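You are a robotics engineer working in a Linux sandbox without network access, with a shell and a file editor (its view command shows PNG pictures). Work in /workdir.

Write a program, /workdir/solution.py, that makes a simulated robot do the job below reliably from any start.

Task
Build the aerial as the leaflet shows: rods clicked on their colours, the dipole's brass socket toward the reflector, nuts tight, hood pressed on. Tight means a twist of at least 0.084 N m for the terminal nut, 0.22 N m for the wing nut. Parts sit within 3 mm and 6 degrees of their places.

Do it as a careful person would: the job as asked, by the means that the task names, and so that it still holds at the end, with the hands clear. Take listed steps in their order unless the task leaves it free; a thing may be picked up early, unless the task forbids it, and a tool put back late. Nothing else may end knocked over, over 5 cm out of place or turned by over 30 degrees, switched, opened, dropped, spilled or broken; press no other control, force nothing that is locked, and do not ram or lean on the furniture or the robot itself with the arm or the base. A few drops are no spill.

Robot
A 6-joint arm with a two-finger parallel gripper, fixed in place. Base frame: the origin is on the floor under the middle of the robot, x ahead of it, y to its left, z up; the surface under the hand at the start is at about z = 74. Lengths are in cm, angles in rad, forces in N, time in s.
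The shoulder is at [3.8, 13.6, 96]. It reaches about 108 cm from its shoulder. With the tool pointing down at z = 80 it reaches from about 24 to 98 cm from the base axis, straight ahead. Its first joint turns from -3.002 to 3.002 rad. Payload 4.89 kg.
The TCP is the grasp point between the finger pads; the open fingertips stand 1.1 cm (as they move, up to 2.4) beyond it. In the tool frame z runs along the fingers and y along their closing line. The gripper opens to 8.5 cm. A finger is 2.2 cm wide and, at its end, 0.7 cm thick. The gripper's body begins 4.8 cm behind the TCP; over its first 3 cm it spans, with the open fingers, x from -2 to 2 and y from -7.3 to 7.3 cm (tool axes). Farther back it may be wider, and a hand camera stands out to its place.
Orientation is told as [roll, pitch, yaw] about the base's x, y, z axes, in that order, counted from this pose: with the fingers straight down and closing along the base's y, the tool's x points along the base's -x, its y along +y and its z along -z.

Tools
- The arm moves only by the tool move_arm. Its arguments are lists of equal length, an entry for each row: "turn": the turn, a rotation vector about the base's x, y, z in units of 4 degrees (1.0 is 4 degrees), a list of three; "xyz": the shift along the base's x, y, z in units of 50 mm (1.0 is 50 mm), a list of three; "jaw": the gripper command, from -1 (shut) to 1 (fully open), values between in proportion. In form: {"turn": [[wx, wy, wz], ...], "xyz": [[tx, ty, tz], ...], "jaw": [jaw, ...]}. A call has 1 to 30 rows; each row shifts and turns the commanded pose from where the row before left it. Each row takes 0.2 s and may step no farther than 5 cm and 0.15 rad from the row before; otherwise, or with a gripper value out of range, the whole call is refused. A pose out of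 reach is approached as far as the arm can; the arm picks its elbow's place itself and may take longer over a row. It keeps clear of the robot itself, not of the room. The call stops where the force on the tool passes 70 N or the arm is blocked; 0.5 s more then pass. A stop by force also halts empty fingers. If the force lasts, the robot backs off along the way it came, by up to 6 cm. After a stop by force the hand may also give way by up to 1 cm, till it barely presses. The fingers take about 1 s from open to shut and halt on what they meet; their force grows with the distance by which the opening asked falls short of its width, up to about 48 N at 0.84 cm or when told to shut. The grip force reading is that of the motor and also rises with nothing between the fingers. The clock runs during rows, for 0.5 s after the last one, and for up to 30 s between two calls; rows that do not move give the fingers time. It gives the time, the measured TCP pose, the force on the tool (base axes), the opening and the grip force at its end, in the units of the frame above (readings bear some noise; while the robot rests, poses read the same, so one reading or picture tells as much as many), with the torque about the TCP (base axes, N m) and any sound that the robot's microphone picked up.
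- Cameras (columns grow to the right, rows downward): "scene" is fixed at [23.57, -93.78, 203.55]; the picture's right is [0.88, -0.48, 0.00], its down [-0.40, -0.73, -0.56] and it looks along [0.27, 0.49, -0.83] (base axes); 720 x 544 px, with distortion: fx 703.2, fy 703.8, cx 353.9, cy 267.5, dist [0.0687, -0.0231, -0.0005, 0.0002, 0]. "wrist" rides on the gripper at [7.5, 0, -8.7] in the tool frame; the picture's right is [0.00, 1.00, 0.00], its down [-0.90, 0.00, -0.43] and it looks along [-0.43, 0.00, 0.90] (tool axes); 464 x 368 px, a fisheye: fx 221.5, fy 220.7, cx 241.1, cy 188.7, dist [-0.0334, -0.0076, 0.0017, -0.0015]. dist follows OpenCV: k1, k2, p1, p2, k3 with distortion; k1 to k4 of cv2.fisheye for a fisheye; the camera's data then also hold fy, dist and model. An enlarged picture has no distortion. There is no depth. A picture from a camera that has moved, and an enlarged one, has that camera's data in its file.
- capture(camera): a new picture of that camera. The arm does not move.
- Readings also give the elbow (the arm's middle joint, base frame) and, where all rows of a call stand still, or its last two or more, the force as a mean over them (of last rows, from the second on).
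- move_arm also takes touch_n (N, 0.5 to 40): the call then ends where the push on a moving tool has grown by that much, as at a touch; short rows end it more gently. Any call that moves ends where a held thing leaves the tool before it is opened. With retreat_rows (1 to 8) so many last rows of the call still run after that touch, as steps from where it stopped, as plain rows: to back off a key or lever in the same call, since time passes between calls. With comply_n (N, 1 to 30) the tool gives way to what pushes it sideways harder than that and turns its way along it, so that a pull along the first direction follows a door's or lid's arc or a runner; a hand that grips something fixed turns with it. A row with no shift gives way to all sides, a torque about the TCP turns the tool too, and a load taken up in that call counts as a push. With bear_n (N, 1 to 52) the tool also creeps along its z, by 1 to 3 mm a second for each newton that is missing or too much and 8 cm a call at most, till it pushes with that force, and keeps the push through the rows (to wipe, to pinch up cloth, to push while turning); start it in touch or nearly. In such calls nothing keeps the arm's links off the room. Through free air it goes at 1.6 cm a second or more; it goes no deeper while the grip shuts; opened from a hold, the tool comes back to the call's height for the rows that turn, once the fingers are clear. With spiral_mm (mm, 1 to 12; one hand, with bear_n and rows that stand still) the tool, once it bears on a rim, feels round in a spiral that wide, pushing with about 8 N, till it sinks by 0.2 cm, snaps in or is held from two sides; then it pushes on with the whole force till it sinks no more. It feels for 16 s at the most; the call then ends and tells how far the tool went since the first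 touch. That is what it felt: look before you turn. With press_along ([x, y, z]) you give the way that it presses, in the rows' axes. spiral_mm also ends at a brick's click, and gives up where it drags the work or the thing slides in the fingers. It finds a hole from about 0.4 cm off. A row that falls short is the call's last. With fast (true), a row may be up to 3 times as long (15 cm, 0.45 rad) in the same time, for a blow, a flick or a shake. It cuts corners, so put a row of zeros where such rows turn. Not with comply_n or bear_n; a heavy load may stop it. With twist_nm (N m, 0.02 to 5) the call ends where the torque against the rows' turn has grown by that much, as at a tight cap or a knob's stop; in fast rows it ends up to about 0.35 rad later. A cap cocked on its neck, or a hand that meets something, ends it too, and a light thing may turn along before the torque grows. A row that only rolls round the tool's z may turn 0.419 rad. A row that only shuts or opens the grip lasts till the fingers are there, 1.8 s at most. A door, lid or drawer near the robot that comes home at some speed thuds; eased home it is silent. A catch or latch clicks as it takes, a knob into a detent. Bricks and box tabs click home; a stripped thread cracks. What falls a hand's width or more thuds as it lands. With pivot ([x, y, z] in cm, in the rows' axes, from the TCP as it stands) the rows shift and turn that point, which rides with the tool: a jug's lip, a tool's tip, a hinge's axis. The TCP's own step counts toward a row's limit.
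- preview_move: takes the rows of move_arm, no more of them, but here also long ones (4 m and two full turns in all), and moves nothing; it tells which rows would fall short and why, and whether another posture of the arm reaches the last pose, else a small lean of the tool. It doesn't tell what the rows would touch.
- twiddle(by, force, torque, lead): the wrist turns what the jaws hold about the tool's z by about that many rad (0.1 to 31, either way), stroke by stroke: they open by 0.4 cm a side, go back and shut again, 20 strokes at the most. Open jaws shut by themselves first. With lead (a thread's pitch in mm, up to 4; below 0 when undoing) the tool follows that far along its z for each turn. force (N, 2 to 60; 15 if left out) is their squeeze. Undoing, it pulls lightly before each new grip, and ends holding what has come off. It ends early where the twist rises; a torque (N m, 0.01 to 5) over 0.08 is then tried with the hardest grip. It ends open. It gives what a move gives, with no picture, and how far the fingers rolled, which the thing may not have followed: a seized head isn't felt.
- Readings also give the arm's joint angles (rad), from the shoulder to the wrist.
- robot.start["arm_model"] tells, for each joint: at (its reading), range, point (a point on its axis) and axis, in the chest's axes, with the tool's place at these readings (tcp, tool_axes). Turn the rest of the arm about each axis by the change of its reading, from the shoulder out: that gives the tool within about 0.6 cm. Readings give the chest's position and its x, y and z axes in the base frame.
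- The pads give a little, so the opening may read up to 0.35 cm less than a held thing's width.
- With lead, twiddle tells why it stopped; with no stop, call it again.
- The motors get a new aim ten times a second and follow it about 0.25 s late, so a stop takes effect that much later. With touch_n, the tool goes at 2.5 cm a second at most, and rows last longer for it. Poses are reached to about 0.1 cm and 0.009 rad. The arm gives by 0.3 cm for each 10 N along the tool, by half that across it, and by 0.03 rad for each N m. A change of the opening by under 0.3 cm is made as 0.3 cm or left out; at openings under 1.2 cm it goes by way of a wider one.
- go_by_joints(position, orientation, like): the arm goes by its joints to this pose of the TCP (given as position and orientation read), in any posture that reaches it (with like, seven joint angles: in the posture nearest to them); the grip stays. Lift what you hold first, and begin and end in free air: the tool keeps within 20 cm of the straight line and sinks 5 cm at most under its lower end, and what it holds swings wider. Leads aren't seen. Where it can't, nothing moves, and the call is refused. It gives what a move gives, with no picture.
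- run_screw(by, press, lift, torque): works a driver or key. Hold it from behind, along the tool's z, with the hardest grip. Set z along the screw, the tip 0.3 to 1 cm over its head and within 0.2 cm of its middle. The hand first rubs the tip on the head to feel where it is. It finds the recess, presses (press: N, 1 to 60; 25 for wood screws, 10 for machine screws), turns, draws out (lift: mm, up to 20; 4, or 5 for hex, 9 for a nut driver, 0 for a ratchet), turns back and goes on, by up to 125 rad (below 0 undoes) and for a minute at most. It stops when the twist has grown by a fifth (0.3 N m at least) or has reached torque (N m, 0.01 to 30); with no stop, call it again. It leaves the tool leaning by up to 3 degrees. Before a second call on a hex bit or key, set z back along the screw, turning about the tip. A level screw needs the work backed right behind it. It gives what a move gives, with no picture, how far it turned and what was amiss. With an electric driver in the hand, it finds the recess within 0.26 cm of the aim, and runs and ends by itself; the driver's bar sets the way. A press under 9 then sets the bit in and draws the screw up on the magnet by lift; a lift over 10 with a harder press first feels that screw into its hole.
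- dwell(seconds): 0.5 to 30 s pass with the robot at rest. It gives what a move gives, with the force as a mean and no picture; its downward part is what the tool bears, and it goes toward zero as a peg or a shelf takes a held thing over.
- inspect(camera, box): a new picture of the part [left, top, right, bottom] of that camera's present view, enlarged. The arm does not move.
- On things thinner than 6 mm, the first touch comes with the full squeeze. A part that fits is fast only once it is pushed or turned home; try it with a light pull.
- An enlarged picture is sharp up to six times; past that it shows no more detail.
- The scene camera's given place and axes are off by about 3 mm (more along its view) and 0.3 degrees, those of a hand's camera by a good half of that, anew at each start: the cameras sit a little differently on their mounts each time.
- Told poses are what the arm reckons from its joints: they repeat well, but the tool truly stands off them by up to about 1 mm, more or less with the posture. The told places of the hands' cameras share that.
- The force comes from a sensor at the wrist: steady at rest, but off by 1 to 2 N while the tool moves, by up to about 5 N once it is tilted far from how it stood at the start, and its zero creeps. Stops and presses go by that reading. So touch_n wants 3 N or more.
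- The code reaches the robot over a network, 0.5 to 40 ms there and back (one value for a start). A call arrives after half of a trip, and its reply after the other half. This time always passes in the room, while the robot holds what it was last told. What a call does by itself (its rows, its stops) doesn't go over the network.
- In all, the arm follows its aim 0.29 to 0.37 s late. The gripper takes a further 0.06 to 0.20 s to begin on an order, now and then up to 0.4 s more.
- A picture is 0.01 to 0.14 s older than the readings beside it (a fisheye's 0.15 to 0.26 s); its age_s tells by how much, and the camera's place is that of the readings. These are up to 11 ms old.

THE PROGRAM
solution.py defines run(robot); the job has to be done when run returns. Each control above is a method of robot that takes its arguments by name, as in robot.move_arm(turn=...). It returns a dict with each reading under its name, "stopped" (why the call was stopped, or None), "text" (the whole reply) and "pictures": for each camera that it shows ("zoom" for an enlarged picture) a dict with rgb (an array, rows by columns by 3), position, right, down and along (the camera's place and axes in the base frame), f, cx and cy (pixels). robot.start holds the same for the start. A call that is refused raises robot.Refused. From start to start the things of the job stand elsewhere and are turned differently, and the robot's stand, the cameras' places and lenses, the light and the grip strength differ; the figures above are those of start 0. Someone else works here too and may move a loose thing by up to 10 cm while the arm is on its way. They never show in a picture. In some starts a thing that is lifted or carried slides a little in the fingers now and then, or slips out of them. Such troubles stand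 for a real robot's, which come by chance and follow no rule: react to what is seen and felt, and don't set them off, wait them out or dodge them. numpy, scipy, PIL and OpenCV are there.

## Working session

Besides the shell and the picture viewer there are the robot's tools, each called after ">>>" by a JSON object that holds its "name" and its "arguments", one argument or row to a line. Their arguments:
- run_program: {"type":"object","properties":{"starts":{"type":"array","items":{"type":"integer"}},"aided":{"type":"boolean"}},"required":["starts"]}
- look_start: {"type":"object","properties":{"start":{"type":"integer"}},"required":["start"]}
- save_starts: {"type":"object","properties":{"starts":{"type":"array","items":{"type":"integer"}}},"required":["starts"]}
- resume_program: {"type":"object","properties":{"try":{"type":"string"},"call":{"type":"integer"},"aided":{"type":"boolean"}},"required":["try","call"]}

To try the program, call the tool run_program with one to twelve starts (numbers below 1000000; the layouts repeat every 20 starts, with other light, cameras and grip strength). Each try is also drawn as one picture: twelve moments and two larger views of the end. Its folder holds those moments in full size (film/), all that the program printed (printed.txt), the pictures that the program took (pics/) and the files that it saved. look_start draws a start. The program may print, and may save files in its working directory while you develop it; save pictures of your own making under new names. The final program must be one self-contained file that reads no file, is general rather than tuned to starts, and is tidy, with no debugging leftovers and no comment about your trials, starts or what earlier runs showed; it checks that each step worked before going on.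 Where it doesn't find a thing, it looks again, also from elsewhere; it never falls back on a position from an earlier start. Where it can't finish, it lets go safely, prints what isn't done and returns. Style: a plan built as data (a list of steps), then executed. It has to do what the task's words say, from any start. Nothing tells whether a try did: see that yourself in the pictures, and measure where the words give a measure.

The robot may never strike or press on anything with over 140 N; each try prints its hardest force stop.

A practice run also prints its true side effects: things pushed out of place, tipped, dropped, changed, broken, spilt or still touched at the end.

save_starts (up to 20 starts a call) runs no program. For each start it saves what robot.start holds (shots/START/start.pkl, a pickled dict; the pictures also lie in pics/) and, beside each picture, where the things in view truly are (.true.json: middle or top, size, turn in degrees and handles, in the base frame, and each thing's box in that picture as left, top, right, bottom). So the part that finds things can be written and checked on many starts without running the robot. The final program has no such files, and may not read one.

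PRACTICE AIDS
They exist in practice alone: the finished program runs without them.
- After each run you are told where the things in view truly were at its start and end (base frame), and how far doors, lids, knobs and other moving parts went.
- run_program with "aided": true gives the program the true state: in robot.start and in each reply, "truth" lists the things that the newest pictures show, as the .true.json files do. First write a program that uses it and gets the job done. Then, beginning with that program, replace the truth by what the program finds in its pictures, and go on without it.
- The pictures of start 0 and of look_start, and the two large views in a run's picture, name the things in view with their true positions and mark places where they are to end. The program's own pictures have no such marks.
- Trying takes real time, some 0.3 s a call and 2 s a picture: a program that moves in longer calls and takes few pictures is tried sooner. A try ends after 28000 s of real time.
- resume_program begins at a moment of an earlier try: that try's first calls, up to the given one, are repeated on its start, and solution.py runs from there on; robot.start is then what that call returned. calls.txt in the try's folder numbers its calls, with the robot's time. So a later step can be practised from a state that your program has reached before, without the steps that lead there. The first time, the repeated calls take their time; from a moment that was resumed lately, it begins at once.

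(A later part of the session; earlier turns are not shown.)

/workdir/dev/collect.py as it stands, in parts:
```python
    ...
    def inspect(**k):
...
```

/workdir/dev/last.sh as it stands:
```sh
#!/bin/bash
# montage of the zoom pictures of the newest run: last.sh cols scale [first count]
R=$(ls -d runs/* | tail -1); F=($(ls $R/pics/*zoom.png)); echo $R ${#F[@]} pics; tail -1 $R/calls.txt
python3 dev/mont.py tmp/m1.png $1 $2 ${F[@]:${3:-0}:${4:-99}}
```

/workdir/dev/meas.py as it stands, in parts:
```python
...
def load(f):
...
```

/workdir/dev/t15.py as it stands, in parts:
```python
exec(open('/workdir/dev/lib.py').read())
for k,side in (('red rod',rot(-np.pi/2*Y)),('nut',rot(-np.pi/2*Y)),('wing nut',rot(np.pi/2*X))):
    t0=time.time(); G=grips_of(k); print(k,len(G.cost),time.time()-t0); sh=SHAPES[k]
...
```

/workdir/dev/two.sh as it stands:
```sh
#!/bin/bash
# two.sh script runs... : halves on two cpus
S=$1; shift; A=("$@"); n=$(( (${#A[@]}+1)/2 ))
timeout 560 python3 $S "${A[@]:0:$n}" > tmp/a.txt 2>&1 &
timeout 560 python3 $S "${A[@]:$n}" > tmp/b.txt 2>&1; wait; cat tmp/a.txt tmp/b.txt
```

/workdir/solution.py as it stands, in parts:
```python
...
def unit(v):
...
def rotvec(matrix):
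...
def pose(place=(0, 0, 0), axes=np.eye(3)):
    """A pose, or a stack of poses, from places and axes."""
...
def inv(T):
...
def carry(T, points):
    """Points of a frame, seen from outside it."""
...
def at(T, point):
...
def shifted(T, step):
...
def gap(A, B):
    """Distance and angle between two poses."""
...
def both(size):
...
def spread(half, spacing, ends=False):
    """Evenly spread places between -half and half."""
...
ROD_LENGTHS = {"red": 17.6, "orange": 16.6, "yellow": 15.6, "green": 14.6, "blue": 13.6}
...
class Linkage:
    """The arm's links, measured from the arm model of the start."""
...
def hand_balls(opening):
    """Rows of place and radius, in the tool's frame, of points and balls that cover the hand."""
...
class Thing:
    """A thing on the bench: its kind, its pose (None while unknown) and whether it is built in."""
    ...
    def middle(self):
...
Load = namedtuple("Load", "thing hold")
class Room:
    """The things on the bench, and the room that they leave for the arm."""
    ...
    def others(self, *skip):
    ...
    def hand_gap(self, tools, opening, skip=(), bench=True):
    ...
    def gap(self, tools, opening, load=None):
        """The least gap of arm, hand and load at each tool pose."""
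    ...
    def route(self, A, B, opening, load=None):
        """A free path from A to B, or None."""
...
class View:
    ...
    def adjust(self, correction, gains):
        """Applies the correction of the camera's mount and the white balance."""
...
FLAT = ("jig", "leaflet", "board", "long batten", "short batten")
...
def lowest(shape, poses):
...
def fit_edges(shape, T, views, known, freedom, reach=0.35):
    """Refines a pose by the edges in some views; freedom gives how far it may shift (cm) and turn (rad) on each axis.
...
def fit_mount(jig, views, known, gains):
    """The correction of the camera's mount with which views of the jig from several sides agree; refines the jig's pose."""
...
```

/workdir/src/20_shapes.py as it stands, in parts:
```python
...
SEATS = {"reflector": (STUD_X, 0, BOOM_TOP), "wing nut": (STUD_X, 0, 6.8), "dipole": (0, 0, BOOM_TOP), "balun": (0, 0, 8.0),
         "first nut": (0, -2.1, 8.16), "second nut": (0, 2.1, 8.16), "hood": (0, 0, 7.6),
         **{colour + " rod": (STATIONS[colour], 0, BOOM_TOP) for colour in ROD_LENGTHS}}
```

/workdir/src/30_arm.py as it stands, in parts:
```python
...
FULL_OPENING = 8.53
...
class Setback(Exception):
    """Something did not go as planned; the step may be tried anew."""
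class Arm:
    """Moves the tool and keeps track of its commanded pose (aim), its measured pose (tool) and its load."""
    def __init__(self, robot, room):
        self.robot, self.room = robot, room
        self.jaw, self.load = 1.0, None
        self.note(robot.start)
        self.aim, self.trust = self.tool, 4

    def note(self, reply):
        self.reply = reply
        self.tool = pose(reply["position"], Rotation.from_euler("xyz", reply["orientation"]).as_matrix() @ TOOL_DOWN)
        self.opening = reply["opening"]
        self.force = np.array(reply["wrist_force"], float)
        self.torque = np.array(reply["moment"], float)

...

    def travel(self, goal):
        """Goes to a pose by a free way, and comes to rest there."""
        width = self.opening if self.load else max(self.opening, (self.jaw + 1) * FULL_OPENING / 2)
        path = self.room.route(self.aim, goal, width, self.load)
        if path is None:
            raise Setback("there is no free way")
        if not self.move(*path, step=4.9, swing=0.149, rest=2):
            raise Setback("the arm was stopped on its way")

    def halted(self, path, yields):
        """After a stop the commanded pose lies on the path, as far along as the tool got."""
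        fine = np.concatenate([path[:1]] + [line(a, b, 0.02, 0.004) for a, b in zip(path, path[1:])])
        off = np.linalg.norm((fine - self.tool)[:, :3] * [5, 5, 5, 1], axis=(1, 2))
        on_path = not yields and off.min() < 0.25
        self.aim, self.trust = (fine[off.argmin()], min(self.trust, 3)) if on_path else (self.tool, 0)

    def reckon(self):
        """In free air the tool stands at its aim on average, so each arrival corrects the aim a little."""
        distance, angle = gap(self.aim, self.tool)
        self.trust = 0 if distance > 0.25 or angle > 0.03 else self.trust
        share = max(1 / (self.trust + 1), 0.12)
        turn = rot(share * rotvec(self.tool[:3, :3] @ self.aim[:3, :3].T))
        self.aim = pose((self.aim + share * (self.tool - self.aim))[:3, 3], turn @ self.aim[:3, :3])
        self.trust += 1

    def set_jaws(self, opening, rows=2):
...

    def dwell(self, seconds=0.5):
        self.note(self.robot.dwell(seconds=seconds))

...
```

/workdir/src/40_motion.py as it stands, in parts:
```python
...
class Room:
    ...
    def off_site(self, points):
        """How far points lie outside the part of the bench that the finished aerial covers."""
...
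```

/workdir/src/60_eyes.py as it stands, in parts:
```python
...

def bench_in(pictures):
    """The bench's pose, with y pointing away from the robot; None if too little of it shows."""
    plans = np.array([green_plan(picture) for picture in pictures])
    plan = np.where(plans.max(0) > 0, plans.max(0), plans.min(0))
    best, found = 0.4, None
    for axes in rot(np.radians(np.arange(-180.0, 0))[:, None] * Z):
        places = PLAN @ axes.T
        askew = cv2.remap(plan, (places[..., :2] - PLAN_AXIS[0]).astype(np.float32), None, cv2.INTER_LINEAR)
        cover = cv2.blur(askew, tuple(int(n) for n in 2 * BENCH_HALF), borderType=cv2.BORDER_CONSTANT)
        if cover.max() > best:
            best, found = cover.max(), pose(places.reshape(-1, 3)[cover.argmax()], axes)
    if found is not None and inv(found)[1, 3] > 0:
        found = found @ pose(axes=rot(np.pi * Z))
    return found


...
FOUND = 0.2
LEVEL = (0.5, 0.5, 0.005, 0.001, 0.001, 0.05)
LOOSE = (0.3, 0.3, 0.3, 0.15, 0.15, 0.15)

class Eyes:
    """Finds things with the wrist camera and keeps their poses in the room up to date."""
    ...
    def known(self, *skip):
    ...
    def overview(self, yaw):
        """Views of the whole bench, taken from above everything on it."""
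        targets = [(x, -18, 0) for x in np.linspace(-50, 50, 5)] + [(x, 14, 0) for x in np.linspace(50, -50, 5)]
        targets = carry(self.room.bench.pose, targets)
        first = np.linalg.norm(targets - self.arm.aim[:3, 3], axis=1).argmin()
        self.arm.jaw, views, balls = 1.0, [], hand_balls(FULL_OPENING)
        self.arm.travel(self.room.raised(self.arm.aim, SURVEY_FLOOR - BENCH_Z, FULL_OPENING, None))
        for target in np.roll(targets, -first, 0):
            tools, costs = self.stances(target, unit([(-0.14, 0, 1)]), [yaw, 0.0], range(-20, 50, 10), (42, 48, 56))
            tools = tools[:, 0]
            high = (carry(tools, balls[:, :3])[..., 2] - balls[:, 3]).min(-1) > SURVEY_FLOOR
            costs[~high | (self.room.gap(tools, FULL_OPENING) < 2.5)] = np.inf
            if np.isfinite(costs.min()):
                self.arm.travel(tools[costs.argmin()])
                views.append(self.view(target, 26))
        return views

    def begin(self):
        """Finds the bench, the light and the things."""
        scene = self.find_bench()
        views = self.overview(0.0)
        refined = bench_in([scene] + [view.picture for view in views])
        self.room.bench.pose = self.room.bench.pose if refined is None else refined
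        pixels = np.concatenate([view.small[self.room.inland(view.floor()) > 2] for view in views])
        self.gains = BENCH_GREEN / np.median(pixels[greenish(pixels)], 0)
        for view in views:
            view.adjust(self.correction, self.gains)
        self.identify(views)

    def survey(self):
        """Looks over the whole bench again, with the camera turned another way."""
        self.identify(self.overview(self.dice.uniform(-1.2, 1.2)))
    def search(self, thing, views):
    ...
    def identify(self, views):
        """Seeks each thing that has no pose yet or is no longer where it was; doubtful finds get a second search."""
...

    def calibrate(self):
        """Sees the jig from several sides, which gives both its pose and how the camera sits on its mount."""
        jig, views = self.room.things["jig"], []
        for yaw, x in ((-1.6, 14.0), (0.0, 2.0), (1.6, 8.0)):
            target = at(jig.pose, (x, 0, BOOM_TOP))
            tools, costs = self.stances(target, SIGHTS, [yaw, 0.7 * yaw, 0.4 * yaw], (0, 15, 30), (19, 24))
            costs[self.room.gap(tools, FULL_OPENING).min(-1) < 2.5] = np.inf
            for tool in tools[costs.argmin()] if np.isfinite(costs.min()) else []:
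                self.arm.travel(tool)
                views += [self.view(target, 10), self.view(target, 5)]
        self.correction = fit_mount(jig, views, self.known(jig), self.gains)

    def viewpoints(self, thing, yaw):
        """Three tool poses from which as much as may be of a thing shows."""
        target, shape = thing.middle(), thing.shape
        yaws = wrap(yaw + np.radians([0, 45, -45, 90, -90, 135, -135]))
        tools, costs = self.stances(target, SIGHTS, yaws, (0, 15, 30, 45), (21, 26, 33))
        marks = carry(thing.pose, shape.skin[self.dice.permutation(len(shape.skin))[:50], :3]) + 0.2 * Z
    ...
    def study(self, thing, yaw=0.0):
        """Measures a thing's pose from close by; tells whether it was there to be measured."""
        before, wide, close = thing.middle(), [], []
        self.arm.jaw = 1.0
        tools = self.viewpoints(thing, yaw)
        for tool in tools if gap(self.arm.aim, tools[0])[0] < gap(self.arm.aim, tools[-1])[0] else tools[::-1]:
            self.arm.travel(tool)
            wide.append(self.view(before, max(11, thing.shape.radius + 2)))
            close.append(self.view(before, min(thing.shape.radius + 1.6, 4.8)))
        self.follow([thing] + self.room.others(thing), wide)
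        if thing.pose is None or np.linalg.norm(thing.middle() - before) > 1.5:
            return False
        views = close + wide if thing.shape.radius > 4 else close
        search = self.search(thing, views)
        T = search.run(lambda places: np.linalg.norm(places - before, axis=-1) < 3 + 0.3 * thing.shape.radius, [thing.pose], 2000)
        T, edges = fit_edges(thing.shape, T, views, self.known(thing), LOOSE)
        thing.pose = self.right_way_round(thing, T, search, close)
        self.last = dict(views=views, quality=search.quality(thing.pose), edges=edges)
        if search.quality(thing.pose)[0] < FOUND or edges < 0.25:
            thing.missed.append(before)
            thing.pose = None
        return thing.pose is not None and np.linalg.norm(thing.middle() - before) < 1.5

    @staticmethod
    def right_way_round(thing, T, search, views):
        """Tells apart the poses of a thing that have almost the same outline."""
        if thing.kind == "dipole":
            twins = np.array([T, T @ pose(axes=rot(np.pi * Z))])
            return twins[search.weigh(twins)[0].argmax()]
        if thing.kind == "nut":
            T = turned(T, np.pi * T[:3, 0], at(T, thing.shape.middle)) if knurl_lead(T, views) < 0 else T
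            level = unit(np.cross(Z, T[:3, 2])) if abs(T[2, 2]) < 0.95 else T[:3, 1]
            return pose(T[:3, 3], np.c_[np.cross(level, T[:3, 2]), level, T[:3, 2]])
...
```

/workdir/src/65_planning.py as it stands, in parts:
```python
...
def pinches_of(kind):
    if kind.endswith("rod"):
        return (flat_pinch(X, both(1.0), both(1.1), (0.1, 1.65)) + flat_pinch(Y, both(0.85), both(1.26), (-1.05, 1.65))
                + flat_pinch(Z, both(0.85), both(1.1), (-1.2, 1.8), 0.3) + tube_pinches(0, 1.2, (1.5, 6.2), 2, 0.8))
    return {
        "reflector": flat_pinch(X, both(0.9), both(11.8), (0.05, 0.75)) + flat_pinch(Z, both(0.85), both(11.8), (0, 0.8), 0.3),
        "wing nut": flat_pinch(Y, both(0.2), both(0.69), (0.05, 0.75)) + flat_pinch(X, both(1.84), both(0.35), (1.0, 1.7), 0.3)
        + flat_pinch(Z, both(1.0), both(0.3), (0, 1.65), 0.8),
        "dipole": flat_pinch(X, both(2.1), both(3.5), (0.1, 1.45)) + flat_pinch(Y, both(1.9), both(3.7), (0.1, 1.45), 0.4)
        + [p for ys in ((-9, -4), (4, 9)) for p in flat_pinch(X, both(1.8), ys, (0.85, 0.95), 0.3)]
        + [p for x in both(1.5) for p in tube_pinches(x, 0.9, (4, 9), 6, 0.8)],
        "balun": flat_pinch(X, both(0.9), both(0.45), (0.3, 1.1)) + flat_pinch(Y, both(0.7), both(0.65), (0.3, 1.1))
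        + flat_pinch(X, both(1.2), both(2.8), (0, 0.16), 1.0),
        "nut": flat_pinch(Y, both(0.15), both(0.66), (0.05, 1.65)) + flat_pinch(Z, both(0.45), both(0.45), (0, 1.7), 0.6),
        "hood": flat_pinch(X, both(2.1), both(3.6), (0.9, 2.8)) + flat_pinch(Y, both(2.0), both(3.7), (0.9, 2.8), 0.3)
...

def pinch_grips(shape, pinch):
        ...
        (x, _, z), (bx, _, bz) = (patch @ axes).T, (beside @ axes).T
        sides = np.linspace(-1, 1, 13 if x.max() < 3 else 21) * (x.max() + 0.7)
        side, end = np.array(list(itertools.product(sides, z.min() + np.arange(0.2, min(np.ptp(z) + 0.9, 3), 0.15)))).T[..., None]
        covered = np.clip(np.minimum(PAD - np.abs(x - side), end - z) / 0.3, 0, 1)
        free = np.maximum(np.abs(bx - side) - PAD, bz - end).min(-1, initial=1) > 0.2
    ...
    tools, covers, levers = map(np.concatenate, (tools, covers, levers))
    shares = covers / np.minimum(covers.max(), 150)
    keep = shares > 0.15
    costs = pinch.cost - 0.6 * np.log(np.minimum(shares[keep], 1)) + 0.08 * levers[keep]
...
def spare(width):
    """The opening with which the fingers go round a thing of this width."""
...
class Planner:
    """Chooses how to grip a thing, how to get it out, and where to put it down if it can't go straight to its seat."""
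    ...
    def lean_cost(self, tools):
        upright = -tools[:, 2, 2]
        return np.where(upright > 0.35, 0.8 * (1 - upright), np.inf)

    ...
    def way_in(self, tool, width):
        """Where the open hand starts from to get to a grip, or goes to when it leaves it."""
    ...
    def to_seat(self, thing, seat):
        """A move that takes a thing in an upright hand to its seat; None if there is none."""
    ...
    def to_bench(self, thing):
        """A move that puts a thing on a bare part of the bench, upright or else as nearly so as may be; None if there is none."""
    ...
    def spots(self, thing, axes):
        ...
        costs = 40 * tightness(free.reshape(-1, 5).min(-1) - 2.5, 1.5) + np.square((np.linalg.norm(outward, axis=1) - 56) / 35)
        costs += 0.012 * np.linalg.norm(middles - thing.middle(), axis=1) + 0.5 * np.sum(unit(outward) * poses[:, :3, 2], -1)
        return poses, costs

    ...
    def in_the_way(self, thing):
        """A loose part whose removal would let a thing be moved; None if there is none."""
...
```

```bash
cd /workdir && python3 - <<'E'
s=open('src/65_planning.py').read()
s=s.replace('''        sides = np.linspace(-1, 1, 13 if x.max() < 3 else 21) * (x.max() + 0.7)
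        side, end = np.array(list(itertools.product(sides, z.min() + np.arange(0.2, min(np.ptp(z) + 0.9, 3), 0.15)))).T[..., None]
''','''        sides = np.linspace(-1, 1, 11 if pinch.cost > 0.5 else 31) * (x.max() + 0.9)
        ends = z.min() + np.arange(0.2, min(np.ptp(z) + 0.9, 3), 0.2 if x.max() > 2 else 0.1)
        side, end = np.array(list(itertools.product(sides, ends))).T[..., None]
''').replace("keep = shares > 0.15","keep = shares > 0.12").replace("np.minimum(covers.max(), 150)","np.minimum(covers.max(), 110)")
s=s.replace("0.8 * (1 - upright), np.inf)","0.4 * (1 - upright) + 3 * np.maximum(0.6 - upright, 0), np.inf)")
s=s.replace("+ 0.5 * np.sum(unit(outward) * poses[:, :3, 2], -1)\n","\n        costs += 3 * np.abs(np.sum(unit(outward) * poses[:, :3, 2], -1) - 0.2)\n").replace("axis=1) \n","axis=1)\n")
open('src/65_planning.py','w').write(s)

s=open('src/30_arm.py').read()
a=s.index('    def travel'); b=s.index('    def halted')
s=s[:a]+'''    def travel(self, goal):
        """Goes to a pose by a free way, and comes to rest there."""
        for _ in range(3):
            width = self.opening if self.load else max(self.opening, (self.jaw + 1) * FULL_OPENING / 2)
            path = self.room.route(self.aim, goal, width, self.load)
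            if path is None:
                raise Setback("there is no free way")
            arrived = self.move(*path, step=4.9, swing=0.149, rest=2)
            self.check_load()
            if arrived:
                return
            if not self.load:
                break
        raise Setback("the arm was stopped on its way")

    def check_load(self):
        """Makes sure that what was gripped is still between the fingers."""
        if self.load and self.reply["stopped"]:
            self.dwell()
        if self.load and self.opening < self.gripped - 0.2:
            thing, self.load = self.load.thing, None
            thing.pose = None
            raise Setback("the %s slipped out of the fingers" % thing.name)

'''+s[b:]
s=s.replace("        self.jaw, self.load = 1.0, None\n","        self.jaw, self.load, self.gripped = 1.0, None, 0.0\n")
open('src/30_arm.py','w').write(s)

s=open('src/60_eyes.py').read()
s=s.replace("        self.last = dict(views=views, quality=search.quality(thing.pose), edges=edges)\n","")
s=s.replace('''    @staticmethod
    def right_way_round''','''    def locate(self, thing):
        """Measures a thing's pose, seeking it over the whole bench if need be."""
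        for attempt in range(6):
            if thing.pose is None:
                self.survey()
            if thing.pose is not None and self.study(thing, self.dice.uniform(-1.5, 1.5) * (attempt > 1)):
                return
        raise Setback("the %s is not to be found" % thing.name)

    def refit(self, thing, T, freedom, reach, axes=np.eye(3)):
        """A pose refined by a picture of what lies before the fingers; None if that shows the thing not to be there."""
        views = [self.view(at(inv(self.arm.tool @ inv(self.arm.tool)), self.focus(thing, T)), min(thing.shape.radius + 1.5, 5))]
        T, edges = fit_edges(thing.shape, T, views, self.known(thing), freedom, reach, axes)
        quality, seen = self.search(thing, views).quality(T)
        return T if seen < 0.1 or (quality > FOUND and edges > 0.25) else None

    def focus(self, thing, T):
        """The point of a thing's length that is nearest to the fingers."""
        along = at(inv(T), self.arm.tool[:3, 3])[1]
        return at(T, thing.shape.middle + Y * np.clip(along, *both(max(thing.shape.high[1] - 4, 0))))

    @staticmethod
    def right_way_round''').replace("self.view(at(inv(self.arm.tool @ inv(self.arm.tool)), self.focus(thing, T)),","self.view(self.focus(thing, T),")
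s=s.replace("LOOSE = (","NUDGED = (0.12, 0.12, 0.02, 0.01, 0.01, 0.04)\nPINCHED = (0.15, 0.02, 0.15, 0.02, 0.1, 0.03)\nLOOSE = (")
s=s.replace('''        before, wide, close = thing.middle(), [], []
        self.arm.jaw = 1.0
''','''        before, wide, close = thing.middle(), [], []
        self.arm.spread()
''').replace('''        self.arm.jaw, views, balls = 1.0, [], hand_balls(FULL_OPENING)
''','''        views, balls = [], hand_balls(FULL_OPENING)
        self.arm.spread()
''')
open('src/60_eyes.py','w').write(s)
s=open('src/30_arm.py').read()
s=s.replace('''    def dwell(self''','''    def spread(self):
        """Has the fingers open wide during the next move, after rising to where there is room for that."""
        lifts = shifted(self.aim, np.array([0, 2, 4, 7, 11])[:, None] * Z)
        roomy = np.argmax(self.room.hand_gap(lifts, FULL_OPENING) > 1.0) if self.jaw < 1 else 0
        if roomy:
            self.travel(lifts[roomy])
        self.jaw = 1.0

    def dwell(self''')
open('src/30_arm.py','w').write(s)
E
cat > src/70_handling.py <<'E'
# ---------------------------------------------------------------- picking up and putting down

SQUEEZE = {"hood": 0.4}


class Hands:
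    """Picks things up, carries them and puts them down."""

    def __init__(self, arm, eyes, planner):
        self.arm, self.eyes, self.planner = arm, eyes, planner

    def pick(self, thing, move):
        arm = self.arm
        arm.set_jaws(spare(move.width), 1)
        arm.travel(move.way_in[0])
        seen = self.eyes.refit(thing, thing.pose, NUDGED, 0.3)
        if seen is None or gap(seen, thing.pose)[0] > 0.45:
            raise Setback("the %s has moved" % thing.name)
        thing.pose = seen
        grip = seen @ inv(move.hold)
        arm.move(shifted(grip, unit((move.way_in[0] - grip)[:3, 3])), grip, step=0.5, touch_n=5, rest=1)
        if gap(arm.tool, grip)[0] > 0.3:
            arm.move(move.way_in[0])
            raise Setback("the fingers met something on their way to the %s" % thing.name)
        arm.gripped = arm.set_jaws(move.width - SQUEEZE.get(thing.kind, 0.9), 3)
        if not -0.38 < arm.gripped - move.width < 0.25:
            arm.set_jaws(spare(move.width))
            arm.move(move.way_in[0])
            raise Setback("the fingers did not close on the %s as they should" % thing.name)
        arm.load = Load(thing, shifted(move.hold, at(inv(arm.tool), grip[:3, 3]) * [1, 0, 1]))
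        arm.move(*shifted(np.array(move.way_out), (grip - move.way_in[1])[:3, 3]), step=1.5)
        arm.check_load()

    def check_hold(self):
        """Measures how the load sits between the fingers."""
        arm = self.arm
        thing, hold = arm.load
        seen = self.eyes.refit(thing, arm.tool @ hold, PINCHED, 0.7, arm.tool[:3, :3])
        if seen is None:
            raise Setback("the %s does not sit in the fingers as it should" % thing.name)
        arm.load = Load(thing, inv(arm.tool) @ seen)

    def tool_for(self, T, height=0.0):
        """The tool's pose that has the load this high above a pose."""
        return shifted(T @ inv(self.arm.load.hold), height * Z)

    def hover(self, T, height):
        """Carries the load to this high above a pose, and makes up for how it has slid."""
        self.arm.travel(self.tool_for(T, height + 1.0))
        self.check_hold()
        self.arm.move(self.tool_for(T, height))
        self.arm.check_load()

    def let_go(self, T=None):
        """Opens the fingers, leaving the load where it is or where it will settle, and draws back."""
        arm = self.arm
        thing, hold = arm.load
        thing.pose, arm.load = arm.tool @ hold if T is None else T, None
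        arm.set_jaws(spare(arm.gripped + 0.1), 3)
        way = self.planner.way_in(arm.aim, arm.gripped + 0.1)
        arm.move(shifted(arm.aim, -3.5 * arm.aim[:3, 2]) if way is None else way[0], step=1.2)

    def put_down(self, T):
        self.hover(T, 0.8)
        self.arm.move(self.tool_for(T, -0.12), step=0.12, touch_n=3)
        self.arm.check_load()
        self.let_go(T)

    def put_aside(self, thing, depth=0):
        """Moves a thing to a bare spot, and before it any loose part that is in its way."""
        move = self.planner.to_bench(thing)
        if move is not None:
            self.pick(thing, move)
            return self.put_down(move.target)
        hindrance = self.planner.in_the_way(thing) if depth < 2 else None
        if hindrance is None:
            raise Setback("there is no way to grip the %s" % thing.name)
        self.eyes.locate(hindrance)
        return self.put_aside(hindrance, depth + 1)

    def fetch(self, thing, seat):
        """Takes a thing in a grip that suits its seat, first standing it up if need be; returns the seat turned to suit."""
        for _ in range(6):
            self.eyes.locate(thing)
            move = self.planner.to_seat(thing, seat)
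            if move is not None:
                self.pick(thing, move)
                return move.target
            self.put_aside(thing)
        raise Setback("the %s won't stand up" % thing.name)
E
cat > src/80_building.py <<'E'
# ---------------------------------------------------------------- building

THINGS = [*FLAT, "dipole", *(colour + " rod" for colour in ROD_LENGTHS), "reflector", "hood", "balun",
          "first nut", "second nut", "wing nut"]


class Builder:
    """The steps of the job. Each checks its result, and raises Setback if it has to be tried anew."""

    def __init__(self, robot):
        kinds = {"first nut": "nut", "second nut": "nut"}
        self.things = {name: Thing(name, kinds.get(name)) for name in THINGS}
        self.room = Room(Linkage(robot.start), self.things)
        self.arm = Arm(robot, self.room)
        self.eyes, self.planner = Eyes(robot, self.arm, self.room), Planner(self.room)
        self.hands = Hands(self.arm, self.eyes, self.planner)

    def seat_of(self, part):
        return self.things["jig"].pose @ pose(SEATS[part.name])

    def find(self, jig):
        """Surveys the bench and measures the jig."""
        views = self.eyes.begin()
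        if jig.pose is None or self.things["leaflet"].pose is None:
            raise Setback("the jig or the leaflet is not to be seen")
        self.eyes.calibrate(views)
        jig.built = True

    def clear(self, jig):
        """Takes away the parts that the aerial would cover."""
        for name in list(SEATS)[1:]:
            part = self.things[name]
            for _ in range(3):
                if part.pose is not None and self.room.off_site(carry(part.pose, part.shape.outline)).min() < 1:
                    self.eyes.locate(part)
                    self.hands.put_aside(part)
E
python3 - <<'E'
s=open('/workdir/src/60_eyes.py').read()
s=s.replace('''        """Finds the bench, the light and the things."""''','''        """Finds the bench, the light and the things; returns the views that show them."""''')
s=s.replace('''        self.identify(views)

    def survey''','''        self.identify(views)
        return views

    def survey''')
s=s.replace('''    def calibrate(self):
        """Sees the jig from several sides, which gives both its pose and how the camera sits on its mount."""''','''    def calibrate(self, earlier):
        """Sees the jig from several sides, which gives its pose and how the camera sits; then corrects the earlier views."""''')
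s=s.replace('''        self.correction = fit_mount(jig, views, self.known(jig), self.gains)
''','''        self.correction = fit_mount(jig, views, self.known(jig), self.gains)
        for view in earlier:
            view.adjust(self.correction, self.gains)
        for thing in self.room.others(jig):
            freedom = LEVEL if thing.kind in FLAT else LOOSE
            thing.pose = fit_edges(thing.shape, thing.pose, earlier, self.known(thing), freedom, 0.6)[0]
''')
open('/workdir/src/60_eyes.py','w').write(s)
E
cat > dev/harness.py <<'E'


# ======================= development harness (not part of the solution)
import pickle,base64,zlib,time,traceback
def f2(x,n=2): return '['+' '.join('%.*f'%(n,v) for v in np.ravel(x))+']'
def lean(T): return np.degrees(np.arccos(np.clip(-T[2,2],-1,1)))
def tilt_of(T): return np.degrees(np.arccos(np.clip(T[2,2],-1,1)))
LOG=open('log.txt','w')
def log(*a): print('%4d'%ROBOT.n,*a,file=LOG,flush=True)
def say(*a): log(*a); print('%4d'%ROBOT.n,*a)
class Spy:
    def __init__(s,robot,n=0): s.r=robot; s.n=n; s.start=robot.start; s.Refused=robot.Refused; s.truth=[]; s.pics=0
    def __getattr__(s,name):
        f=getattr(s.r,name)
        def call(**k):
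            r=f(**k); s.n+=1; s.truth=r.get('truth') or s.truth
            o={a:b for a,b in k.items() if a not in('turn','xyz','jaw','camera','box')}
            t=r.get('text',''); extra=[l for l in t.split('\n') if any(w in l.lower() for w in('sound','click','thud','crack','stopp','rolled','sank','sink','spiral','first touch','reach'))]
            if name!='inspect' and (o or r.get('stopped') or extra) and 'position' in r:
                log('   ',name,o,len(k.get('jaw',[])),'p',f2(r['position']),'F',f2(r['wrist_force'],1),'M',f2(r['moment']),'op',r['opening'],r.get('stopped') or '',' | '.join(e for e in extra if not e.startswith('stopped'))[:400])
            return r
        return call
def trace(cls,name,show):
    f=getattr(cls,name)
    def g(s,*a,**k):
        pre=show(s,*a) if show else None
        r=f(s,*a,**k)
        if pre: pre(r)
        return r
    setattr(cls,name,g)
def rel(A,B,axes=np.eye(3),c=(0,0,0)): return f2((at(A,c)-at(B,c))@axes)+f2(np.degrees(rotvec(A[:3,:3]@B[:3,:3].T))@axes,1)
trace(Eyes,'study',lambda s,t,*a:lambda r:log('study',t.name,r,*(() if t.pose is None else (f2(t.middle(),1),'tilt %d lift %.2f'%(tilt_of(t.pose),lowest(t.shape,t.pose))))))
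trace(Eyes,'identify',lambda s,*a:lambda r:log('identify missing',[n for n,t in s.room.things.items() if t.pose is None]))
trace(Eyes,'refit',lambda s,t,T,fr,re,ax=np.eye(3):lambda r:log('  refit',t.name,'hand' if s.arm.load else 'table','NONE' if r is None else rel(r,T,s.arm.tool[:3,:3],t.shape.middle)))
trace(Hands,'pick',lambda s,t,m:(log('pick',t.name,'w%.2f lean %d/%d'%(m.width,lean(m.way_in[1]),lean(m.target@inv(m.hold))),'hold',f2(at(m.hold,t.shape.middle)),'out',f2((m.way_out[-1]-m.way_in[1])[:3,3],1),'to',f2(m.target[:3,3],1),'tilt %d'%tilt_of(m.target)),lambda r:log('  gripped',s.arm.gripped))[1])
_init=Setback.__init__
Setback.__init__=lambda s,*a:(say('SETBACK',*a),_init(s,*a))[1]
def save(B,name):
    keep=B.arm.robot; B.arm.robot=B.eyes.robot=None
    th={n:dict(t.__dict__,shape=None) for n,t in B.things.items()}; a=dict(B.arm.__dict__,room=None,load=B.arm.load and (B.arm.load.thing.name,B.arm.load.hold),reply={k:v for k,v in B.arm.reply.items() if k!='pictures'})
    e=dict(B.eyes.__dict__,arm=None,room=None); e['lens']=dict(e['lens'],rgb=np.zeros(e['lens']['rgb'].shape,np.uint8))
    open('state_%s.txt'%name.replace(' ','_'),'wb').write(base64.b64encode(zlib.compress(pickle.dumps(dict(th=th,a=a,e=e,link=B.room.linkage.__dict__,bench=B.room.bench.pose,n=ROBOT.n,own={k:v for k,v in B.__dict__.items() if k not in('things','room','arm','eyes','planner','hands')})))))
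    B.arm.robot=B.eyes.robot=keep; log('=== state',name)
def restore(robot,blob):
    d=pickle.loads(zlib.decompress(base64.b64decode(blob))); B=Builder.__new__(Builder); robot.n=d['n']; B.__dict__.update(d['own'])
    B.things={n:Thing(n,t['kind']) for n,t in d['th'].items()}
    for n,t in d['th'].items(): B.things[n].__dict__.update({k:v for k,v in t.items() if k!='shape'})
    L=Linkage.__new__(Linkage); L.__dict__.update(d['link']); B.room=Room(L,B.things); B.room.bench.pose=d['bench']
    B.arm=Arm.__new__(Arm); B.arm.__dict__.update(d['a'],robot=robot,room=B.room); l=B.arm.load; B.arm.load=l and Load(B.things[l[0]],l[1])
    B.eyes=Eyes.__new__(Eyes); B.eyes.__dict__.update(d['e'],robot=robot,arm=B.arm,room=B.room)
    B.planner=Planner(B.room); B.hands=Hands(B.arm,B.eyes,B.planner); return B
def run(robot):
    global ROBOT
    ROBOT=Spy(robot); B=restore(ROBOT,STATE) if STATE else Builder(ROBOT)
    script(B)
E
cat > dev/mk.sh <<'E'
#!/bin/bash
# mk.sh script.py [state file]: builds a development solution.py; prints the call to resume from
cd /workdir; cat src/*.py dev/harness.py $1 > solution.py
if [ -n "$2" ]; then echo "STATE='$(cat $2)'" >> solution.py; python3 -c "
import pickle,zlib,base64;print('resume at call',pickle.loads(zlib.decompress(base64.b64decode(open('$2').read())))['n'])"; else echo "STATE=None" >> solution.py; fi
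python3 -m py_compile solution.py
E
chmod +x dev/mk.sh
cat > dev/s1.py <<'E'
def script(B):
    T=B.things; B.find(T['jig']); save(B,'found'); B.clear(T['jig']); save(B,'clear')
    seat=B.hands.fetch(T['reflector'],B.seat_of(T['reflector'])); B.seat=seat; B.hands.hover(seat,2.2); save(B,'refl')
E
dev/mk.sh dev/s1.py; timeout 300 python3 dev/t15.py;  dev/two.sh dev/t14.py runs/023_start41 runs/023_start50
```

```text
red rod 237734 0.40226078033447266
  cam up  40:1.31(1.15,0.13) 45:1.01(1.00,0.17) 50:1.07(1.04,0.16) 55:1.14(1.09,0.17) 60:0.85(0.97,0.19) 65:0.90(1.04,0.22) 70:0.93(0.81,0.26)
  cam down  40:1.31(1.15,0.13) 45:1.01(1.00,0.17) 50:1.07(1.04,0.16) 55:1.14(0.32,0.17)
nut 84202 0.04459786415100098
  cam up  45:1.32(0.19,0.13) 50:1.04(0.14,0.13) 55:0.86(0.12,0.14) 60:0.89(0.15,0.24) 65:0.76(0.14,0.27) 70:1.27(0.12,0.32)
  cam down  45:1.32(0.19,0.13) 50:1.04(0.14,0.13)
wing nut 131168 0.06061553955078125
  cam up  40:0.86(0.10,0.17) 45:0.87(0.18,0.13) 50:0.90(0.22,0.18) 55:0.70(0.14,0.21) 60:0.60(0.15,0.19) 65:0.65(0.22,0.28) 70:0.97(0.12,0.32)
  cam down  20:0.98(0.16,0.20) 25:0.79(0.12,0.22) 30:0.82(0.14,0.11) 35:0.85(0.14,0.10) 40:0.86(0.10,0.17) 45:0.87(0.18,0.13) 50:0.90(0.22,0.18)
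41 153 clear red rod[87>0 w2.5 l42/45 o3]; clear yellow rod[89>0 w2.5 l59/29 o3]; clear blue rod[88>0 w2.5 l68/19 o3]; reflec w1.8 l1/0 o3; wing n[90>0 w3.7 l40/49 o3] w3.7 l0/0 o3; dipole w4.2 l0/0 o3; balun w1.8 l0/0 o3; first [91>0 w1.3 l56/34 o3] w1.3 l0/0 o3; second[89>0 w1.3 l49/40 o3] w1.3 l0/0 o3; hood w4.2 l11/0 o3; red ro w2.0 l0/0 o3; orange[88>0 w2.5 l43/45 o3] w2.0 l0/0 o3; yellow w2.0 l0/0 o3; green [90>0 w2.5 l45/45 o3] w2.0 l0/0 o3; blue r w2.0 l0/0 o3
50 147 clear balun[0>0 w1.3 l0/0 o3]; clear second nut[89>0 w1.3 l24/65 o3]; clear hood[0>0 w4.2 l0/0 o3]; clear red rod[88>89 w2.5 l1/0 o3]; clear yellow rod[89>0 w2.5 l39/50 o3]; reflec w1.8 l2/0 o3; wing n[89>0 w3.7 l54/34 o3] w3.7 l0/0 o3; dipole w4.2 l18/0 o3; balun w1.8 l0/0 o3; first [89>0 w1.3 l54/34 o3] w1.3 l0/0 o3; second w1.3 l0/0 o3; hood w4.2 l0/0 o3; red ro[89>89 w2.5 l0/0 o3][89>89 w2.5 l0/0 o3][89>89 w2.5 l0/0 o3][89>89 w2.5 l0/0 o3] FAILED; orange[90>0 w2.5 l45/45 o3] w2.0 l0/0 o3; yellow w2.0 l0/0 o3; green [87>0 w2.5 l42/45 o3] w2.0 l0/0 o3; blue r[87>89 w2.5 l2/0 o3][89>0 w2.5 l45/45 o3] w2.0 l0/0 o3/workdir/dev/t15.py:10: RuntimeWarning: divide by zero encountered in divide
  if m.any(): i=np.flatnonzero(m)[(G.cost+.036/ha+.036/hb)[m].argmin()]; s+=' %d:%.2f(%.2f,%.2f)'%(l,G.cost[i],ha[i],hb[i])
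```

>>> {"name": "run_program", "arguments": {
  "starts": [20]
}}

```text
start 20: the program crashed; ended at 178 s after 117 calls; force stops 0; side effects: none; picture: runs/024_start20/film.png
truly, at the start (base frame, cm): reflector bar middle [51.2, -50.9, 75.0], turned -173.0 degrees; balun board middle [73.3, -10.9, 74.6], turned -63.0 degrees; wing nut middle [55.7, -36.3, 74.7], turned 161.0 degrees; folded dipole middle [53.4, -20.0, 76.1], turned -129.0 degrees; terminal nut middle [80.7, -59.1, 74.6], turned -151.0 degrees; terminal nut middle [70.7, -29.0, 74.6], turned -158.0 degrees; weather hood middle [66.8, -51.0, 76.1], turned 162.0 degrees; director rod middle [73.0, 49.0, 75.0], turned 93.0 degrees; director rod middle [77.2, 43.6, 75.0], turned 49.0 degrees; director rod middle [73.6, 6.1, 75.0], turned 92.0 degrees; director rod middle [62.3, 30.6, 75.0], turned 163.0 degrees; director rod middle [53.7, 5.4, 75.0], turned 56.0 degrees; short batten middle [62.8, -35.0, 75.2], turned -90.0 degrees
truly, at the end (base frame, cm): reflector bar middle [51.2, -50.9, 75.0], turned -173.0 degrees; balun board middle [51.7, 25.0, 74.6], turned -135.0 degrees; wing nut middle [55.7, -36.3, 74.7], turned 161.0 degrees; folded dipole middle [51.8, -14.1, 76.1], turned -165.0 degrees; terminal nut middle [80.7, -59.1, 74.6], turned -151.0 degrees; terminal nut middle [70.7, -29.0, 74.6], turned -158.0 degrees; weather hood middle [66.8, -51.0, 76.1], turned 162.0 degrees; director rod middle [73.0, 49.0, 75.0], turned 93.0 degrees; director rod middle [77.2, 43.6, 75.0], turned 49.0 degrees; director rod middle [73.6, 6.1, 75.0], turned 92.0 degrees; director rod middle [62.3, 30.6, 75.0], turned 163.0 degrees; director rod middle [54.7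, 5.7, 75.0], turned 72.0 degrees; long batten middle [71.2, 31.7, 75.2], turned -82.0 degrees
 117 SETBACK the blue rod slipped out of the fingers
Traceback (most recent call last):
  File "solution.py", line 1748, in run
    script(B)
    ~~~~~~^^^
  File "solution.py", line 1750, in script
    T=B.things; B.find(T['jig']); save(B,'found'); B.clear(T['jig']); save(B,'clear')
                                                   ~~~~~~~^^^^^^^^^^
  File "solution.py", line 1693, in clear
    self.hands.put_aside(part)
    ~~~~~~~~~~~~~~~~~~~~^^^^^^
  File "solution.py", line 1646, in put_aside
    return self.put_aside(hindrance, depth + 1)
           ~~~~~~~~~~~~~~^^^^^^^^^^^^^^^^^^^^^^
  File "solution.py", line 1641, in put_aside
    return self.put_down(move.target)
           ~~~~~~~~~~~~~^^^^^^^^^^^^^
  File "solution.py", line 1631, in put_down
    self.hover(T, 0.8)
    ~~~~~~~~~~^^^^^^^^
  File "solution.py", line 1616, in hover
    self.arm.travel(self.tool_for(T, height + 1.0))
    ~~~~~~~~~~~~~~~^^^^^^^^^^^^^^^^^^^^^^^^^^^^^^^^
  File "solution.py", line 378, in travel
    self.check_load()
    ~~~~~~~~~~~~~~~^^
  File "solution.py", line 392, in check_load
    raise Setback("the %s slipped out of the fingers" % thing.name)
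<run_path>.Setback: the blue rod slipped out of the fingers
```

```bash
cd /workdir && cat runs/024_start20/log.txt; tail -12 runs/024_start20/calls.txt | cut -c1-220; ls runs/024_start20/pics | tail -8
```

```text
  21 identify missing []
  48 === state found
  57 study dipole True [53.5 -19.9 76.1] tilt 0 lift -0.00
  57 pick dipole w4.20 lean 0/0 hold [-1.72 0.50 1.29] out [0.0 0.0 3.0] to [51.4 -14.1 75.2] tilt 0
  60   refit dipole table [-0.01 -0.03 0.01][-0.4 -0.1 0.0]
  61     move_arm {'touch_n': 5} 9 p [51.86 -19.20 77.51] F [-0.3 -0.4 0.0] M [0.07 -0.05 0.03] op 5.24  
  63   gripped 4.2
  65   refit dipole hand [0.10 0.07 -0.06][-0.4 0.5 0.4]
  67     move_arm {'touch_n': 3} 8 p [50.87 -12.56 77.52] F [0.5 0.2 0.2] M [-0.04 0.05 0.01] op 4.2 stopped in row 8: the force on the tool changed by as much as was asked; the commanded pose now lies on the row's line, as far along as the tool got 
  68     dwell {'seconds': 0.5} 0 p [50.87 -12.56 77.52] F [0.2 0.1 0.1] M [-0.05 0.01 0.02] op 4.2  
  79 study balun True [73.3 -10.8 74.6] tilt 0 lift -0.04
  79 pick balun w1.80 lean 0/0 hold [0.42 0.00 2.23] out [0.0 0.0 3.0] to [51.9 25.0 74.0] tilt 0
  82   refit balun table [-0.04 0.00 0.03][0.0 0.1 -0.1]
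  83     move_arm {'touch_n': 5} 9 p [73.63 -10.62 76.88] F [0.3 0.4 -0.1] M [-0.06 0.02 0.00] op 2.76  
  85   gripped 1.79
  87   refit balun hand [-0.01 0.13 0.26][-0.9 -2.1 0.3]
  89     move_arm {'touch_n': 3} 8 p [52.03 24.66 77.07] F [0.2 -0.4 0.0] M [0.06 0.03 0.02] op 1.79  
 100 study yellow rod True [73.6 6.2 75.0] tilt 89 lift -0.03
 109 study blue rod True [53.8 5.6 75.0] tilt 84 lift -0.10
 109 pick blue rod w2.52 lean 39/45 hold [-0.94 0.00 2.55] out [0.0 0.0 3.0] to [51.9 49.0 75.2] tilt 0
 112   refit blue rod table [-0.05 -0.04 -0.06][0.3 1.4 0.5]
 113     move_arm {'touch_n': 5} 8 p [54.39 6.44 77.58] F [-1.9 -0.8 1.6] M [0.13 -0.18 0.13] op 3.52  
 115   gripped 2.56
 116     move_arm {} 17 p [56.38 16.55 82.49] F [-0.4 -0.7 0.3] M [0.08 -0.04 0.04] op 1.6 stopped in row 6: the held thing left the tool; the commanded pose is now the measured one 
 117     dwell {'seconds': 0.5} 0 p [56.38 16.54 82.49] F [-0.2 -0.9 0.5] M [0.12 -0.01 0.04] op 1.6  
 117 SETBACK the blue rod slipped out of the fingers
106 161.9 s inspect
107 163.7 s move_arm
108 163.7 s inspect
109 163.8 s inspect
110 166.9 s move_arm
111 169.7 s move_arm
112 169.7 s inspect
113 172.0 s move_arm
114 173.8 s move_arm
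115 175.0 s move_arm
116 176.7 s move_arm
117 177.7 s dwell
122_zoom.json
122_zoom.png
124_zoom.json
124_zoom.png
125_zoom.json
125_zoom.png
129_zoom.json
129_zoom.png
```

```bash
cd /workdir && P=runs/024_start20/pics; python3 dev/mont.py tmp/m1.png 3 0.9 $P/119_zoom.png $P/122_zoom.png $P/125_zoom.png $P/129_zoom.png $(ls $P/*zoom.png | tail -15 | head -2); ls $P | grep png | tail -18 | tr '\n' ' '
```

```text
087_zoom.png 089_zoom.png 090_zoom.png 094_zoom.png 100_zoom.png 108_zoom.png 109_zoom.png 111_zoom.png 112_zoom.png 114_zoom.png 115_zoom.png 118_zoom.png 119_zoom.png 121_zoom.png 122_zoom.png 124_zoom.png 125_zoom.png 129_zoom.png 
```

View /workdir/tmp/m1.png

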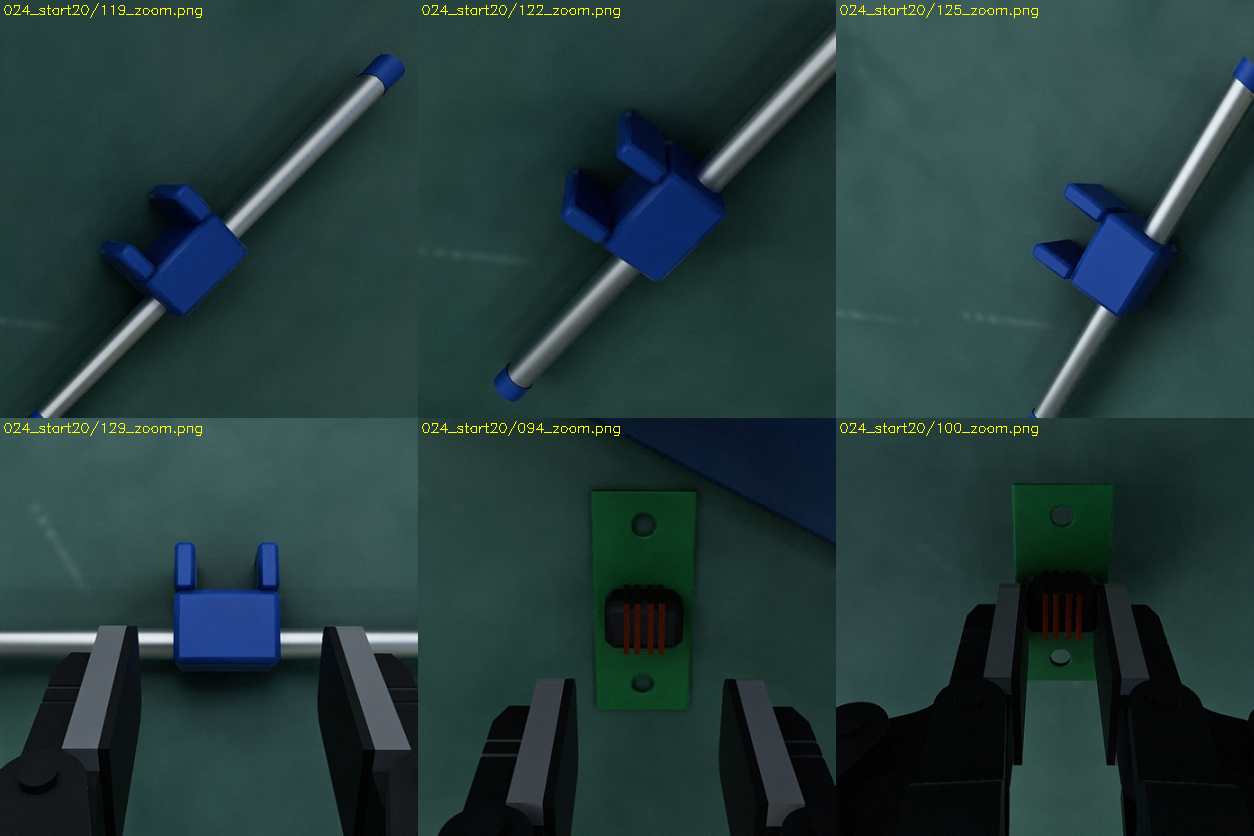

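```bash
cd /workdir && cat > solution.py <<'E'
def run(robot):
    j=1.62/4.265-1
    robot.inspect(camera='wrist',box=[175,140,305,270])
    for k in range(4):
        r=robot.move_arm(turn=[[0,0,0]]*2,xyz=[[0,0,.15]]*2,jaw=[j]*2); print(r['position'],r['opening'],r['grasp_force'],r['wrist_force'],r['stopped'])
        robot.inspect(camera='wrist',box=[175,140,305,270])
    r=robot.dwell(seconds=3); print(r['opening'])
    robot.inspect(camera='wrist',box=[175,140,305,270])
E
```

```text
(no output)
```

>>> {"name": "resume_program", "arguments": {
  "try": "024_start20",
  "call": 114
}}

```text
start 20: the program ran to its end; ended at 182 s after 11 calls; force stops 0; side effects: none; picture: runs/025_start20/film.png
truly, at the start (base frame, cm): reflector bar middle [51.2, -50.9, 75.0], turned -173.0 degrees; balun board middle [73.3, -10.9, 74.6], turned -63.0 degrees; wing nut middle [55.7, -36.3, 74.7], turned 161.0 degrees; folded dipole middle [53.4, -20.0, 76.1], turned -129.0 degrees; terminal nut middle [80.7, -59.1, 74.6], turned -151.0 degrees; terminal nut middle [70.7, -29.0, 74.6], turned -158.0 degrees; weather hood middle [66.8, -51.0, 76.1], turned 162.0 degrees; director rod middle [73.0, 49.0, 75.0], turned 93.0 degrees; director rod middle [77.2, 43.6, 75.0], turned 49.0 degrees; director rod middle [73.6, 6.1, 75.0], turned 92.0 degrees; director rod middle [62.3, 30.6, 75.0], turned 163.0 degrees; director rod middle [53.7, 5.4, 75.0], turned 56.0 degrees; short batten middle [62.8, -35.0, 75.2], turned -90.0 degrees
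truly, at the end (base frame, cm): reflector bar middle [51.2, -50.9, 75.0], turned -173.0 degrees; balun board middle [51.7, 25.0, 74.6], turned -135.0 degrees; wing nut middle [55.7, -36.3, 74.7], turned 161.0 degrees; folded dipole middle [51.8, -14.1, 76.1], turned -165.0 degrees; terminal nut middle [80.7, -59.1, 74.6], turned -151.0 degrees; terminal nut middle [70.7, -29.0, 74.6], turned -158.0 degrees; weather hood middle [66.8, -51.0, 76.1], turned 162.0 degrees; director rod middle [73.0, 49.0, 75.0], turned 93.0 degrees; director rod middle [77.2, 43.6, 75.0], turned 49.0 degrees; director rod middle [73.6, 6.1, 75.0], turned 92.0 degrees; director rod middle [62.3, 30.6, 75.0], turned 163.0 degrees; director rod middle [53.1, 4.2, 75.0], turned 51.0 degrees; long batten middle [71.2, 31.7, 75.2], turned -82.0 degrees; short batten middle [62.8, -35.0, 75.2], turned -90.0 degrees; leaflet middle [96.2, -9.2, 87.3], turned -80.0 degrees
[54.34, 6.42, 79.09] 2.56 51.9 [-0.2, -0.8, 0.6] None
[54.31, 6.4, 80.58] 2.56 52.1 [-1.0, -1.1, 0.2] None
[54.32, 6.41, 82.11] 2.56 51.6 [-0.9, -1.2, 0.3] None
[54.35, 6.4, 83.58] 1.6 0.1 [-1.0, -0.4, 0.7] stopped in row 2: the held thing left the tool; the commanded pose is now the measured one
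1.6
```

```bash
cd /workdir && dev/last.sh 3 0.9
```

```text
runs/025_start20 6 pics
125 181.6 s inspect
```

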